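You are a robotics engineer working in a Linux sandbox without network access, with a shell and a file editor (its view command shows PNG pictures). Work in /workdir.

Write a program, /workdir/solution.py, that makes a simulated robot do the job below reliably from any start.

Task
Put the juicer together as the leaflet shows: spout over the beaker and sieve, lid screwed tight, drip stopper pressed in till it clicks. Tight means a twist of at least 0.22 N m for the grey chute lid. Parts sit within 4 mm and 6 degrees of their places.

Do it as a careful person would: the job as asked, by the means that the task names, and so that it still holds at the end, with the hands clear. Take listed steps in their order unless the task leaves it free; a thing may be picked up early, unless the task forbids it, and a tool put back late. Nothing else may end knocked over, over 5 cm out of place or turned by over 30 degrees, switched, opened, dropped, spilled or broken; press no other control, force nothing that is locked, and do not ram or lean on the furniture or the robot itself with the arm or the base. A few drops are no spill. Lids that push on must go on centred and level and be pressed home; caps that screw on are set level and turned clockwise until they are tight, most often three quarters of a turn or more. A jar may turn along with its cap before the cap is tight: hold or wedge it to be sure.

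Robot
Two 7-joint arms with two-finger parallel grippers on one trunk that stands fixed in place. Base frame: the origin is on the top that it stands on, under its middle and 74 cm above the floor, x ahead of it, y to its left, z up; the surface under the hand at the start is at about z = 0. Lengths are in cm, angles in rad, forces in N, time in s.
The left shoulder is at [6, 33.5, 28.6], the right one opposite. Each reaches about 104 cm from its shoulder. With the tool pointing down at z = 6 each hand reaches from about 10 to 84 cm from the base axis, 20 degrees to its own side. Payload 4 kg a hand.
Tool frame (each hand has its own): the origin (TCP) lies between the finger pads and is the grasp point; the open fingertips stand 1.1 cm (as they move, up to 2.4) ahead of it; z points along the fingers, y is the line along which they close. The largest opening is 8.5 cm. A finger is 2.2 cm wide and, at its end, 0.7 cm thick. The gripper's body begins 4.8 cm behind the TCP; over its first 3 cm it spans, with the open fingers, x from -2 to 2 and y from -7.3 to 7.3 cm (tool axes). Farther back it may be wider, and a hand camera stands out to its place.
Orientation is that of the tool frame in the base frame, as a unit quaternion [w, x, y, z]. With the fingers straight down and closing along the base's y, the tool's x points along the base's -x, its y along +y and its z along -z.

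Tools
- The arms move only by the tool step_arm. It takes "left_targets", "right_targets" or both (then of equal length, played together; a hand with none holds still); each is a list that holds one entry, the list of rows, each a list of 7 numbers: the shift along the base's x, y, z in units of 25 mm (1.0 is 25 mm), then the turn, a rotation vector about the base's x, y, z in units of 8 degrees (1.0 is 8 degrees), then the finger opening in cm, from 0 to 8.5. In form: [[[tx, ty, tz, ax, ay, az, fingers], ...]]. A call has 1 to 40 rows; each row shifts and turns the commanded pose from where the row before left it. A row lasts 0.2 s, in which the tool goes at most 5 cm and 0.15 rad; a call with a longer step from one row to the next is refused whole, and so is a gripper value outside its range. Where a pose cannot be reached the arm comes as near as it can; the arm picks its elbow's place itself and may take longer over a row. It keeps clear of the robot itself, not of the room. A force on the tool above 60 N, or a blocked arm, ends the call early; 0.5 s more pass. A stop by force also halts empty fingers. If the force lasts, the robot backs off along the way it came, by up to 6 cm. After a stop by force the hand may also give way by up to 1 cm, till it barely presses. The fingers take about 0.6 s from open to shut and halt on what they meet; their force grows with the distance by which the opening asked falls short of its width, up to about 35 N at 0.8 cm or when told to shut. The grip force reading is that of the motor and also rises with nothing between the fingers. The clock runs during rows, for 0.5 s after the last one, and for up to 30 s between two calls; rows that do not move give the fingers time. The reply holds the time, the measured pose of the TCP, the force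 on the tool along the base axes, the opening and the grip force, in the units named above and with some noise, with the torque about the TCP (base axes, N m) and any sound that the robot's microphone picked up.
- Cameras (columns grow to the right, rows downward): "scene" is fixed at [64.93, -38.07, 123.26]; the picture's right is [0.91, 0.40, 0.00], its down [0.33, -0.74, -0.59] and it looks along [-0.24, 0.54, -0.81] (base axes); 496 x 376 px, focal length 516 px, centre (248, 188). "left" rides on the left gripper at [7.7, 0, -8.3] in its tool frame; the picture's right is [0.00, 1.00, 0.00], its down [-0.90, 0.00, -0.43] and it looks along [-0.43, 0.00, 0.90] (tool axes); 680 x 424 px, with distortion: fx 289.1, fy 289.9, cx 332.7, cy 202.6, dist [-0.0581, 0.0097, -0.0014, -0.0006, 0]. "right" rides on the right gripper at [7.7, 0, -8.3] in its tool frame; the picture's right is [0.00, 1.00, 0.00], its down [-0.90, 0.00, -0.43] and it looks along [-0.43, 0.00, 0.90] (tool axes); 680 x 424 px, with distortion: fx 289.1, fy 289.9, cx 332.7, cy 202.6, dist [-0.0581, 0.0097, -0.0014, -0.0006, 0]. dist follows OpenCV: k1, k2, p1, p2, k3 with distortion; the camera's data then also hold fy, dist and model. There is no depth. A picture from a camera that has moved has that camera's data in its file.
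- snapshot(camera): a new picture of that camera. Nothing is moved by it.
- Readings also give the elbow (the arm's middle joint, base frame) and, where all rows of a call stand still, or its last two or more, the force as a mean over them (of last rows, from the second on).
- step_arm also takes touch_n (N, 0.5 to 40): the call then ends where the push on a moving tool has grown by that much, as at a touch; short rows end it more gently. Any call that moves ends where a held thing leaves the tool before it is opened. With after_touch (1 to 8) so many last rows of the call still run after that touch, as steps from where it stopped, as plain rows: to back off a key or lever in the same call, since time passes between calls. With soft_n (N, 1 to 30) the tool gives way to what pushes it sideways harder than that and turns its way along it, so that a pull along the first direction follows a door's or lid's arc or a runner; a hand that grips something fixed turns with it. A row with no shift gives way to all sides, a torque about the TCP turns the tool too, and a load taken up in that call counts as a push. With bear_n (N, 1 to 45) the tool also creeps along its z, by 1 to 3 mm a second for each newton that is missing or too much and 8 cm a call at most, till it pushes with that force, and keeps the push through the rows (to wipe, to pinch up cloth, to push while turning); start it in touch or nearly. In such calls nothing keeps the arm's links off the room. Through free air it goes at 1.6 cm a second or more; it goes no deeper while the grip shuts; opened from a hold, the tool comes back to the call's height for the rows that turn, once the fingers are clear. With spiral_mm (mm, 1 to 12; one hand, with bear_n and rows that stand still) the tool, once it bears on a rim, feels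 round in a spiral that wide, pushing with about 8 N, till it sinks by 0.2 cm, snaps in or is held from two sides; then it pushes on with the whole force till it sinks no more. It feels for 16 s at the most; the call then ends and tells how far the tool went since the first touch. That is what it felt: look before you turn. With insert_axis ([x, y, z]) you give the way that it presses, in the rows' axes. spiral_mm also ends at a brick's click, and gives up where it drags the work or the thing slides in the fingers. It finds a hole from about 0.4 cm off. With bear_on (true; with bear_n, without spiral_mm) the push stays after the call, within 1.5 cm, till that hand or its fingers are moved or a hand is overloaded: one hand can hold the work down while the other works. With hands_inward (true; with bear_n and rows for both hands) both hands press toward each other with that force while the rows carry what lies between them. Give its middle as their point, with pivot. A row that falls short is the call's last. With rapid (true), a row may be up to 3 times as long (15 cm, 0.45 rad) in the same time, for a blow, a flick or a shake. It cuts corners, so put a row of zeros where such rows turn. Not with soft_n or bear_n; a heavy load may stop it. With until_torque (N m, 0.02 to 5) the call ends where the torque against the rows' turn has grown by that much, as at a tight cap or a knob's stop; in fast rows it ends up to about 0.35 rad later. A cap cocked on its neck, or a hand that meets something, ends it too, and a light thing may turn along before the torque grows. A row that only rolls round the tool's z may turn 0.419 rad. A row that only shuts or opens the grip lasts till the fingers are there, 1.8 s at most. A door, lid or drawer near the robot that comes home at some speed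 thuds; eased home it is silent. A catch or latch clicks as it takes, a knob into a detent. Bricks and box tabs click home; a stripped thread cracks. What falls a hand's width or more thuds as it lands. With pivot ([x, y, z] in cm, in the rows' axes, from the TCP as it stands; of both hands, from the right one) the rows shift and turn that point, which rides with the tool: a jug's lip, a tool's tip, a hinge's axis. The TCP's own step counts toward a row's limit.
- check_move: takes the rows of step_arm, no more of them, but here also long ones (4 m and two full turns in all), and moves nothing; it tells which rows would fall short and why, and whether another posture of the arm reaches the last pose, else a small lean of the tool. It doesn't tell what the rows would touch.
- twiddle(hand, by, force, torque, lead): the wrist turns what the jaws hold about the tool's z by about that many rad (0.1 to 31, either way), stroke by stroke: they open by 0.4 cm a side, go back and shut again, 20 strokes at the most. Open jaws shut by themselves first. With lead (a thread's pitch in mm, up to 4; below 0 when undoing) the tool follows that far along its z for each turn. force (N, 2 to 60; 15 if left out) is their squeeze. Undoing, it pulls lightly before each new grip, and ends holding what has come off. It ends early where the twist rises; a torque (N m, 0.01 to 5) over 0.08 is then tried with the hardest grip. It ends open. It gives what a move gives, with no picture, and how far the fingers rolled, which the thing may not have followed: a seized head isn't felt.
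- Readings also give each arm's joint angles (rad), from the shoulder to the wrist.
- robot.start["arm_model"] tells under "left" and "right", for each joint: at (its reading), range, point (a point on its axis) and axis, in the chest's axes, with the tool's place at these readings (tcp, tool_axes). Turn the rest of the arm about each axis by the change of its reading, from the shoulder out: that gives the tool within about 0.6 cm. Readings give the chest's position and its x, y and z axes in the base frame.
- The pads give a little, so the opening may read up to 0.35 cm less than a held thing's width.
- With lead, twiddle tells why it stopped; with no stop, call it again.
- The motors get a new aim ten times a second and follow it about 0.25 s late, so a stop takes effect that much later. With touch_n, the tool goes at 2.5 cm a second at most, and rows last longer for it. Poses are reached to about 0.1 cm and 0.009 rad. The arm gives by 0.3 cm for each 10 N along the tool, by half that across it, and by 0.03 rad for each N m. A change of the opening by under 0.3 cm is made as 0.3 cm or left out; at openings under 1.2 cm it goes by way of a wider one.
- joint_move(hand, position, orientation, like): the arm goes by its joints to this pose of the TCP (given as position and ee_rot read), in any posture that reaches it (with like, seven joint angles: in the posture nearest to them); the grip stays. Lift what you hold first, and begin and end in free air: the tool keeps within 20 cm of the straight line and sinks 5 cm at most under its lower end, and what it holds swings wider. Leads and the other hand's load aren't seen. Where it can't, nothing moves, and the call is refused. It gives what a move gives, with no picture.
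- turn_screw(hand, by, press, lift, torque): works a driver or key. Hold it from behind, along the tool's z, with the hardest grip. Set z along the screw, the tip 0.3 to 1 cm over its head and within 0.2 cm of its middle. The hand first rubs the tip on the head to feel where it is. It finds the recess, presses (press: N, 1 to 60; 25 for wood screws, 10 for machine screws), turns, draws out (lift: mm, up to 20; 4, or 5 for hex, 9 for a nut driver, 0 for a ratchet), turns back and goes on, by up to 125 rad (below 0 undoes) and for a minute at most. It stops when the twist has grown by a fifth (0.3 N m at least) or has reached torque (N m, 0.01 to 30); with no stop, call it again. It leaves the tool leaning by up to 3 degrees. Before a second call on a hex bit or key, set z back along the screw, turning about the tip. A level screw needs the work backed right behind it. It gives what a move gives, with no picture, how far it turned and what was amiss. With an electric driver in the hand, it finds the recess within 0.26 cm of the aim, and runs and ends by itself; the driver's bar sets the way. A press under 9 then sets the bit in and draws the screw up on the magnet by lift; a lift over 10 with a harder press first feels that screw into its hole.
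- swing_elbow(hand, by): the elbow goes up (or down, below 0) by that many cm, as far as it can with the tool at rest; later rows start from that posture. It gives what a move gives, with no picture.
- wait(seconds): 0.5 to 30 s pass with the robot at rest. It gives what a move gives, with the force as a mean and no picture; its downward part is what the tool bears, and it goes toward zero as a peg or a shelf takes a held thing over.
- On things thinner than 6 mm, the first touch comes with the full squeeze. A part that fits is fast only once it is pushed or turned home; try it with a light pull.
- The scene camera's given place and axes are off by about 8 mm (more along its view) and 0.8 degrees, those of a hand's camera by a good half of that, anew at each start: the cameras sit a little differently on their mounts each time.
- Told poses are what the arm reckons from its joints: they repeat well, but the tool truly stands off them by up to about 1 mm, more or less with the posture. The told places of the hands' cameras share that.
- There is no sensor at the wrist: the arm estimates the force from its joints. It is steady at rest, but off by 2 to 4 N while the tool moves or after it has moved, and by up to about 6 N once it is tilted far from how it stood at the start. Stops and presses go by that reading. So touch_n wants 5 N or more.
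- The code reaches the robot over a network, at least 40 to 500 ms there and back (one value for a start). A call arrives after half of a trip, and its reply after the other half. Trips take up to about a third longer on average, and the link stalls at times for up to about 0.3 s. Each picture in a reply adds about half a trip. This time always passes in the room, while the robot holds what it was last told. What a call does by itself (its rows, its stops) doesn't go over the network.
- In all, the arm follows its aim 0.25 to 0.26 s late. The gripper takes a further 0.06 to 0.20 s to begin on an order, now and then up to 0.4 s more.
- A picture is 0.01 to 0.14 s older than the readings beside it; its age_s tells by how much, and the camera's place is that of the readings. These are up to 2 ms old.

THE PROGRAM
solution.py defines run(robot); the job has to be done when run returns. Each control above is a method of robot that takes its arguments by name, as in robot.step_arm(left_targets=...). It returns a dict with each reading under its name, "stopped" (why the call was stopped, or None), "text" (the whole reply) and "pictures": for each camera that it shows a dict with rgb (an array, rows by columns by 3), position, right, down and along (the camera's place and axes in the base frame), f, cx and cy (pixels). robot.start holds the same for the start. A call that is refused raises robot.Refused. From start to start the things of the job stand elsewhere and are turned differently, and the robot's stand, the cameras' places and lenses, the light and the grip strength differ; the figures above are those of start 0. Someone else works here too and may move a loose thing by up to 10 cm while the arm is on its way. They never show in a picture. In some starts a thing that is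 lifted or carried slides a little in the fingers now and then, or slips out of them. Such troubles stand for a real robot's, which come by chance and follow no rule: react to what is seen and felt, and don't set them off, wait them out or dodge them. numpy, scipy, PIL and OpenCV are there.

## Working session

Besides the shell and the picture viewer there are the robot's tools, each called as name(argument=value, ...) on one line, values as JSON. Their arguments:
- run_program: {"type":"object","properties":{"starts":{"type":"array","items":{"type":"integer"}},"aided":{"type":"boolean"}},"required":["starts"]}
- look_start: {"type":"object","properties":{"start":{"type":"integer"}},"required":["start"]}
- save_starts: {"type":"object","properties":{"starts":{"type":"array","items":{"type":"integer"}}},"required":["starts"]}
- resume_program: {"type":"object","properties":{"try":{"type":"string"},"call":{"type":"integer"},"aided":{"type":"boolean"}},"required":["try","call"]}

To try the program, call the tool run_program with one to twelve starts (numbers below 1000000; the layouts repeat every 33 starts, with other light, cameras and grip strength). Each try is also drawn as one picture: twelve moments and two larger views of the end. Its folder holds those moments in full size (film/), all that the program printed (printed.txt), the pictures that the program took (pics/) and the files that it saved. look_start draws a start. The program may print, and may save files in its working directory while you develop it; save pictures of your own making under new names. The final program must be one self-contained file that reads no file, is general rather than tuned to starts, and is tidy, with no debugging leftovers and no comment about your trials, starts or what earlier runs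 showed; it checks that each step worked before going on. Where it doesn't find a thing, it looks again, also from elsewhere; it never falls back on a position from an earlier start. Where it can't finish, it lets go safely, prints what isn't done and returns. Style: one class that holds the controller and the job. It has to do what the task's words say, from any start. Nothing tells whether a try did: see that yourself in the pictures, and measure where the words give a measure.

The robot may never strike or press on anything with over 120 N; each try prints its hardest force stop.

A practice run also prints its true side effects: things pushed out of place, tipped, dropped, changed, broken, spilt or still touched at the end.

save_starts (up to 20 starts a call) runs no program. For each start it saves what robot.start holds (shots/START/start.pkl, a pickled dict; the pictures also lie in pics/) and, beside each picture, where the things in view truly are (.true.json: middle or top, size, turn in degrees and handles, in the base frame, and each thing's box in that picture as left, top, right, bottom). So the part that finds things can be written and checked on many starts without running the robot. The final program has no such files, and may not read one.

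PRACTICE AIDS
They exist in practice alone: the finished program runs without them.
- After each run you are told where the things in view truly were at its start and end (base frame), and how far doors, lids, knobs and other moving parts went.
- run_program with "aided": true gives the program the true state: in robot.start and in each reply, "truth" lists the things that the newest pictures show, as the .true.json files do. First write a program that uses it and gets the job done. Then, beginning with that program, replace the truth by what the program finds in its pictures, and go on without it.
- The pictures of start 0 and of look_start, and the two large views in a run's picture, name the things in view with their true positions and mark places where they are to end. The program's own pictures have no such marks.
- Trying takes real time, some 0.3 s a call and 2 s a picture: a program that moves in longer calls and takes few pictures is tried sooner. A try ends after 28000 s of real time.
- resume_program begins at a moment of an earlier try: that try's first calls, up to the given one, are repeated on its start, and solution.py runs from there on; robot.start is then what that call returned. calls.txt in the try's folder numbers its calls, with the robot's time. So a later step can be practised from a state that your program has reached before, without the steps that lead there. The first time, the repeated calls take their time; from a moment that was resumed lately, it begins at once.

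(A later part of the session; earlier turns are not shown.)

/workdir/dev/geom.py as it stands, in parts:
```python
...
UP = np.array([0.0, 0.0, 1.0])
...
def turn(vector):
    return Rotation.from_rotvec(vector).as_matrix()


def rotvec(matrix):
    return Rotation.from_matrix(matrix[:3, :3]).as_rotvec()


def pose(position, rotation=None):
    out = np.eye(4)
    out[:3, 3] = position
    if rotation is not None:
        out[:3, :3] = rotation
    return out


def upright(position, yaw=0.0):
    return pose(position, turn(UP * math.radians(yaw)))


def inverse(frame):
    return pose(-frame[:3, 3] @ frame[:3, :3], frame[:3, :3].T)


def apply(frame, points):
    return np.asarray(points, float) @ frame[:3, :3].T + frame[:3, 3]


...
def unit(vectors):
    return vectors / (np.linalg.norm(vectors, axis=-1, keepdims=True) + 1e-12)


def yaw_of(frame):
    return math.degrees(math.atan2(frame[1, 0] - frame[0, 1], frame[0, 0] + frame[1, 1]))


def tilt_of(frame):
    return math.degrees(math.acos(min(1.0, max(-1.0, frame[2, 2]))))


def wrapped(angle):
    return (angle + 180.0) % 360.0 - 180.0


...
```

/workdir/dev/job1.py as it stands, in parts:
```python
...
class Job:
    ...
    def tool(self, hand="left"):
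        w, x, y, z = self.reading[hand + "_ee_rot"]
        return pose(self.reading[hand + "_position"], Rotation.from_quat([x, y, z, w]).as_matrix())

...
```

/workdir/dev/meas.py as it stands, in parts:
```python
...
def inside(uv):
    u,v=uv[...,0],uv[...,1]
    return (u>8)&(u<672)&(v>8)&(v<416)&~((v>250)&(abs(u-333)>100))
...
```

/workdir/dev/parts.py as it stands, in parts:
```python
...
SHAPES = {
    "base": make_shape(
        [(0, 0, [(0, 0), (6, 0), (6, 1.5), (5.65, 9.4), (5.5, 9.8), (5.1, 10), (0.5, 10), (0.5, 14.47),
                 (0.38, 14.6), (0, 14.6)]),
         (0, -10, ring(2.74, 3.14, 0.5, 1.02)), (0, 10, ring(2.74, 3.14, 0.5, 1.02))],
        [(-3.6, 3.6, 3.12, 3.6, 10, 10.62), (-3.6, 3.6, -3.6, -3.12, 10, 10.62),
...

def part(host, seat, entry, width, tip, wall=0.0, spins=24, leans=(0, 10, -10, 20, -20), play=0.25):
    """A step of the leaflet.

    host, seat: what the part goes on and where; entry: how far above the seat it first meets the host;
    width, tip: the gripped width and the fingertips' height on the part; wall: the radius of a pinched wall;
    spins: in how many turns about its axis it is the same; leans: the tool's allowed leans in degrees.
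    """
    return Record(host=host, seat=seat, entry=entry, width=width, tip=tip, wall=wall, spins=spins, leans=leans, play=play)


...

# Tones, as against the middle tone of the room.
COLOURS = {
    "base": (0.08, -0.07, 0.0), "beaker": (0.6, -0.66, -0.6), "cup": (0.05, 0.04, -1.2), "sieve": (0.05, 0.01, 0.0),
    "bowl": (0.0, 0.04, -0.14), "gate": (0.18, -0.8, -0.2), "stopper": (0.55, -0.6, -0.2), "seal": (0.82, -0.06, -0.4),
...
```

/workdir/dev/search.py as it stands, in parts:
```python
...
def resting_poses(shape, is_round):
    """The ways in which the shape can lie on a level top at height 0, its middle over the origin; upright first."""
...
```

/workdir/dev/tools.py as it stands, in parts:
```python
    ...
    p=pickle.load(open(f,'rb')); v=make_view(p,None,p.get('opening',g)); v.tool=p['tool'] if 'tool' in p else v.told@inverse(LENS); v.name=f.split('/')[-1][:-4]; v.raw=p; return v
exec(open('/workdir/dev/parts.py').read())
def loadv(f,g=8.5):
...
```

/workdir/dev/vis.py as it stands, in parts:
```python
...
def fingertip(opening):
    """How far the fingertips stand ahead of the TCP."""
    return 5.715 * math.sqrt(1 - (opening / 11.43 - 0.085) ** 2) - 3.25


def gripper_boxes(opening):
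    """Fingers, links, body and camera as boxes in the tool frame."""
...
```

```bash
cd /workdir/dev; cp parts.py parts_old.py; cp search.py search_old.py; cp vis.py vis_old.py
python3 - <<'E'
s=open('parts.py').read()
i=s.index('def part(host'); j=s.index('# Tones, as')
s=s[:i]+'''def part(host, seat, entry, width, tip, wall=0.0, spins=24, leans=(0,), play=0.25, spare=None, stands=True):
    """A step of the leaflet.

    host, seat: what the part goes on, and where; entry: how far above the seat it first meets the host;
    width, tip: the gripped width and the fingertips' height on the part; wall: the radius of a pinched wall;
    spins: in how many turns about its axis it is the same; leans: the tool's usual leans, in degrees;
    play: how far above the seat it may be let go; spare: width and tip of a crosswise grip, for when it lies;
    stands: whether it stays upright without a holder.
    """
    return Record(**locals())


LEAFLET = {
    "cup": part("base", (0, 10, 0.58), 0.5, 5.8, 6.9, leans=(0, 10, -10, 20, -20), spare=(5.6, 4.6)),
    "beaker": part("base", (0, -10, 0.58), 0.5, 5.8, 6.9, leans=(0, 10, -10, 20, -20), spare=(5.6, 4.6)),
    "sieve": part("beaker", (0, 0, 6.65), 1.75, 5.9, 1.6, leans=(0, 10, -10, 20, -20)),
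    "bowl": part("base", (0, 0, 10), 4.6, 0.52, 3.9, wall=5.14, spins=1),
    "gate": part("bowl", (0, 8.3, 1.6), 1.75, 1.2, 2.2, spins=2, leans=(0, 10, -10), spare=(2.57, 1.9), stands=False),
    "stopper": part("bowl", (0, -8.6, 2.47), 0.9, 1.7, 1.1, play=0.6, spare=(1.7, 0.75), stands=False),
    "seal": part("bowl", (0, 0, 1.17), 1.0, 3.6, 0.6, leans=(4, -4), play=0.4),
    "wiper": part("bowl", (0, 0, 1.17), 4.85, 0.6, 5.0, wall=4.58),
    "basket": part("bowl", (0, 0, 1.17), 6.0, 0.59, 6.1, wall=3.955),
    "auger": part("bowl", (0, 0, 2.45), 2.2, 1.6, 4.1, play=0.8, spare=(4.68, 0.5)),
    "lid": part("bowl", (0, 0, 5.2), 2.0, 4.6, 5.9, play=0.65),
    "hopper": part("lid", (0, 0, 6.75), 1.25, 0.4, 3.3, wall=4.1, play=0.6),
    "pusher": part("hopper", (0, 0, -3.1), 4.6, 2.8, 6.9, play=0.8, spare=(2.8, 5.9)),
}

'''+s[j:]
s=s.replace('"cup": (0.05, 0.04, -1.2)','"cup": (0.05, 0.04, -1.4)')
open('parts.py','w').write(s)
E
cat > arm.py <<'E'


# ---------------------------------------------------------------- the arm

DOWN = np.diag([-1.0, 1.0, -1.0])
SHOULDER = np.array([6.0, 33.5, 28.6])
UPPER_ARM, FOREARM, WRIST = 42.1, 31.4, 31.0
LENS, SIGHT = np.array([7.7, 0.0, -8.3]), np.array([-0.43, 0.0, 0.903])
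PARKED = pose((35, -25, 35), DOWN)
BOARD = 0.9
TILES = np.array([(x, y, BOARD) for x in range(11, 52, 6) for y in range(-13, 86, 6)])
SLIDES = np.array([(x, 0, z, 0, pitch, 0) for x in np.arange(-8, 9) * 0.14 for z in np.arange(-8, 9) * 0.14
                   for pitch in np.arange(-5, 6) * 0.05])


def tool_axes(yaw, lean=0.0):
    return turn(UP * math.radians(yaw)) @ turn([0, math.radians(lean), 0]) @ DOWN


def tips_at(point, axes, opening):
    """The tool pose that has the fingertips at the point."""
    return pose(point, axes) @ pose(-UP * fingertip(opening))


def viewpoint(target, distance, yaw, lean):
    """The tool pose from which its camera looks at the target."""
    axes = tool_axes(yaw, lean)
    return pose(np.asarray(target) - axes @ (LENS + distance * SIGHT), axes)


def bearing(point):
    return math.degrees(math.atan2(point[1] - SHOULDER[1], point[0] - SHOULDER[0]))


def posture(tool):
    """With the left elbow up: the wrist's distance from the shoulder, and its bend and roll in degrees."""
    out = apply(tool, -UP * WRIST) - SHOULDER
    reach, side = np.linalg.norm(out), unit(np.cross(UP, out))
    cosine = (reach ** 2 + FOREARM ** 2 - UPPER_ARM ** 2) / (2 * reach * FOREARM)
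    forearm = turn(side * math.acos(np.clip(cosine, -1, 1))) @ unit(out)
    hinge = np.cross(forearm, tool[:3, 2])
    hinge = hinge * math.copysign(1, hinge @ side) + 0.3 * side
    roll = math.degrees(math.atan2(-hinge @ -tool[:3, 0], hinge @ tool[:3, 1]))
    return reach, math.degrees(math.acos(np.clip(forearm @ tool[:3, 2], -1, 1))), (roll + 25) % 360 - 25


def arc(start, goal, roll):
    """Tool poses that swing the wrist round the shoulder to the goal and keep its roll within range."""
    wrists = np.array([apply(frame, -UP * WRIST) for frame in (start, goal)])
    yaws = [yaw_of(frame[:3, :3] @ DOWN) for frame in (start, goal)]
    ends = np.array([np.r_[np.linalg.norm((wrist - SHOULDER)[:2]), bearing(wrist), wrist[2], yaw,
                           rotvec(tool_axes(yaw).T @ frame[:3, :3])]
                     for wrist, yaw, frame in zip(wrists, yaws, (start, goal))])
    rough = yaws[0] + ends[1, 1] - ends[0, 1] + roll - posture(goal)[2]
    ends[1, 3] = rough + wrapped(yaws[1] - rough)
    change = ends[1] - ends[0]
    count = math.ceil(max(0.1, np.linalg.norm((goal - start)[:3, 3]) / 6, abs(change[3]) / 16,
                          np.linalg.norm(change[4:]) / 0.2))
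    path = []
    for radius, angle, height, yaw, *lean in np.linspace(*ends, count + 1):
        wrist = apply(upright((*SHOULDER[:2], 0), angle), (radius, 0, height))
        path.append(pose(wrist, tool_axes(yaw) @ turn(lean)) @ pose(UP * WRIST))
    return path


def step_between(frame, other):
    """The shift in cm and the turn in rad from one pose to the other, in the base's axes."""
    return np.r_[(other - frame)[:3, 3], rotvec(other[:3, :3] @ frame[:3, :3].T)]


def row_of(step, opening):
    return [float(x) for x in (*step[:3] / 2.5, *np.degrees(step[3:]) / 8, opening)]


def box_gaps(points, boxes):
    """Each point's distance from the nearest box, below 0 inside."""
    beyond = np.maximum(boxes[..., 0] - points[:, None], points[:, None] - boxes[..., 1])
    return (np.linalg.norm(np.maximum(beyond, 0), axis=2) + np.minimum(beyond.max(2), 0)).min(1)


def strain(tool, opening, obstacles):
    """How awkward a pose of the left hand is, by its joints and by the clouds of points that it comes near."""
    reach, bend, roll = posture(tool)
    total = ((roll - 160) / 110) ** 6 + ((roll - 170) / 150) ** 2
    boxes = np.reshape(gripper_boxes(opening) + [(4.5, 10.5, -2.5, 2.5, -12, -6)], (-1, 3, 2))
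    corners = apply(tool, np.vstack([boxes[:, (0, 1, 2), corner] for corner in np.ndindex(2, 2, 2)]))
    excesses = ((25.8 - reach) * 2, reach - 68, (bend - 112) / 4,
                13 - np.linalg.norm((apply(tool, (8, 0, -9)) - SHOULDER)[:2]),
                np.minimum(10 - corners[:, 0], 28 - corners[:, 2]).max(),
                (BOARD + 0.2 - corners[:, 2].min()) * 12)
    total += np.exp(np.minimum(excesses, 20)).sum()
    boxes[:, 2, 0] = -40
    back = inverse(tool)
    for points in obstacles:
        local = apply(back, points)
        local = local[(np.abs(local[:, :2]) < 13).all(1) & (local[:, 2] < 5)]
        if len(local):
            total += 10 * math.exp(-box_gaps(local, boxes).min() / 0.3)
    return total


def holds(name, lying):
    """The ways to take a part: the tool's pose in the part's frame, the width and a penalty."""
    step = LEAFLET[name]
    places = [(step.width, step.tip, around) for around in (range(0, 360, 90) if step.spins == 1 else (0,))]
    leans, pads = step.leans, [(0.0, 1.1)]
    if lying:
        places += [(*step.spare, 90)] if step.spare else []
        leans = range(-30, 31, 10) if step.wall else range(-70, 71, 10)
        pads += [] if step.wall else [(0.0, 0.55), (0.55, 0.55), (-0.55, 0.55)]
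    for (width, tip, around), lean, (off, deep) in itertools.product(places, leans, pads):
        for side in (0, 180) if step.wall else (0,):
            pivot = upright((0, 0, 0), around) @ pose((0, step.wall, tip + 1.1), tool_axes(side, lean))
            penalty = (lean / (80 if lying else 20)) ** 2 + lean / 100 * (not lying) + abs(off) + 1.1 - deep
            yield Record(tool=pivot @ pose((off, 0, deep - fingertip(width))), width=width, penalty=penalty,
                         gap=min(8.5, width + 1.6))
E
python3 - <<'E'
s=open('/workdir/dev/geom.py').read()
if 'itertools' not in s: s='import itertools\n'+s
open('/workdir/dev/geom.py','w').write(s)
E
cd /workdir; cat > /tmp/t.py <<'E'
exec(open('/workdir/dev/tools.py').read()); exec(open('/workdir/dev/search.py').read()); exec(open('/workdir/dev/arm.py').read())
for yaw in (0,90,180,-90):
  for lean in (0,30,-30):
    T=pose((35,40,10),tool_axes(yaw,lean)); print(yaw,lean,np.round(posture(T),1), round((bearing(apply(T,-UP*31))-yaw+25)%360-25))
for n,sh in SHAPES.items(): print(n,[(round(tilt_of(F)),apply(F,sh.middle)[2].round(2)) for F in resting_poses(sh,n not in('gate','bowl','base'))])
E
python3 /tmp/t.py
```

```text
0 0 [32.2 29.8 12.6] 13
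0 30 [45.7 67.2  5.9] 8
0 -30 [17.1 28.7  7.7] 26
90 0 [ 32.2  29.8 282.6] 283
90 30 [ 37.3  51.3 326.3] 307
90 -30 [ 31.5  41.  222.4] 253
180 0 [ 32.2  29.8 192.6] 193
180 30 [ 17.1  28.7 187.7] 206
180 -30 [ 45.7  67.2 185.9] 188
-90 0 [ 32.2  29.8 102.6] 103
-90 30 [31.5 41.  42.4] 73
-90 -30 [ 37.3  51.3 146.3] 127
base [(0, np.float64(7.3)), (93, np.float64(5.75)), (137, np.float64(5.6)), (137, np.float64(5.6))]
beaker [(0, np.float64(4.2)), (88, np.float64(2.75)), (180, np.float64(4.2))]
cup [(0, np.float64(4.2)), (88, np.float64(2.75)), (180, np.float64(4.2))]
sieve [(0, np.float64(1.45)), (62, np.float64(2.49)), (180, np.float64(1.45))]
bowl [(0, np.float64(2.6)), (90, np.float64(5.4)), (180, np.float64(2.6))]
gate [(0, np.float64(1.78)), (86, np.float64(1.26)), (180, np.float64(1.78)), (80, np.float64(0.52))]
stopper [(0, np.float64(1.2)), (63, np.float64(0.89)), (90, np.float64(0.85)), (180, np.float64(1.2))]
seal [(0, np.float64(0.64)), (90, np.float64(1.8)), (180, np.float64(0.64))]
wiper [(0, np.float64(3.0)), (90, np.float64(4.88)), (180, np.float64(3.0))]
basket [(0, np.float64(3.5)), (79, np.float64(3.87)), (180, np.float64(3.5))]
auger [(0, np.float64(2.9)), (112, np.float64(1.78)), (180, np.float64(2.9))]
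lid [(0, np.float64(4.0)), (129, np.float64(4.3)), (180, np.float64(4.0))]
hopper [(0, np.float64(2.1)), (62, np.float64(3.37)), (180, np.float64(2.1))]
pusher [(0, np.float64(4.4)), (84, np.float64(2.22)), (180, np.float64(4.4))]
```

```bash
cd /workdir; ls -la dev/arm.py dev/parts.py dev/geom.py; head -8 dev/geom.py; sed -n '/^def part/,/^}/p' dev/parts.py; grep -n "roll = math" dev/arm.py
```

```text
-rw-r--r-- 1 agent agent 5704 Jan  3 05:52 dev/arm.py
-rw-r--r-- 1 agent agent 6152 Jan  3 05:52 dev/geom.py
-rw-r--r-- 1 agent agent 5184 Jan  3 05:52 dev/parts.py
import itertools
import math
from types import SimpleNamespace as Record

import cv2
import numpy as np
from scipy.spatial.transform import Rotation

def part(host, seat, entry, width, tip, wall=0.0, spins=24, leans=(0,), play=0.25, spare=None, stands=True):
    """A step of the leaflet.

    host, seat: what the part goes on, and where; entry: how far above the seat it first meets the host;
    width, tip: the gripped width and the fingertips' height on the part; wall: the radius of a pinched wall;
    spins: in how many turns about its axis it is the same; leans: the tool's usual leans, in degrees;
    play: how far above the seat it may be let go; spare: width and tip of a crosswise grip, for when it lies;
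    stands: whether it stays upright without a holder.
    """
    return Record(**locals())


LEAFLET = {
    "cup": part("base", (0, 10, 0.58), 0.5, 5.8, 6.9, leans=(0, 10, -10, 20, -20), spare=(5.6, 4.6)),
    "beaker": part("base", (0, -10, 0.58), 0.5, 5.8, 6.9, leans=(0, 10, -10, 20, -20), spare=(5.6, 4.6)),
    "sieve": part("beaker", (0, 0, 6.65), 1.75, 5.9, 1.6, leans=(0, 10, -10, 20, -20)),
    "bowl": part("base", (0, 0, 10), 4.6, 0.52, 3.9, wall=5.14, spins=1),
    "gate": part("bowl", (0, 8.3, 1.6), 1.75, 1.2, 2.2, spins=2, leans=(0, 10, -10), spare=(2.57, 1.9), stands=False),
    "stopper": part("bowl", (0, -8.6, 2.47), 0.9, 1.7, 1.1, play=0.6, spare=(1.7, 0.75), stands=False),
    "seal": part("bowl", (0, 0, 1.17), 1.0, 3.6, 0.6, leans=(4, -4), play=0.4),
    "wiper": part("bowl", (0, 0, 1.17), 4.85, 0.6, 5.0, wall=4.58),
    "basket": part("bowl", (0, 0, 1.17), 6.0, 0.59, 6.1, wall=3.955),
    "auger": part("bowl", (0, 0, 2.45), 2.2, 1.6, 4.1, play=0.8, spare=(4.68, 0.5)),
    "lid": part("bowl", (0, 0, 5.2), 2.0, 4.6, 5.9, play=0.65),
    "hopper": part("lid", (0, 0, 6.75), 1.25, 0.4, 3.3, wall=4.1, play=0.6),
    "pusher": part("hopper", (0, 0, -3.1), 4.6, 2.8, 6.9, play=0.8, spare=(2.8, 5.9)),
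}
43:    roll = math.degrees(math.atan2(-hinge @ -tool[:3, 0], hinge @ tool[:3, 1]))
```

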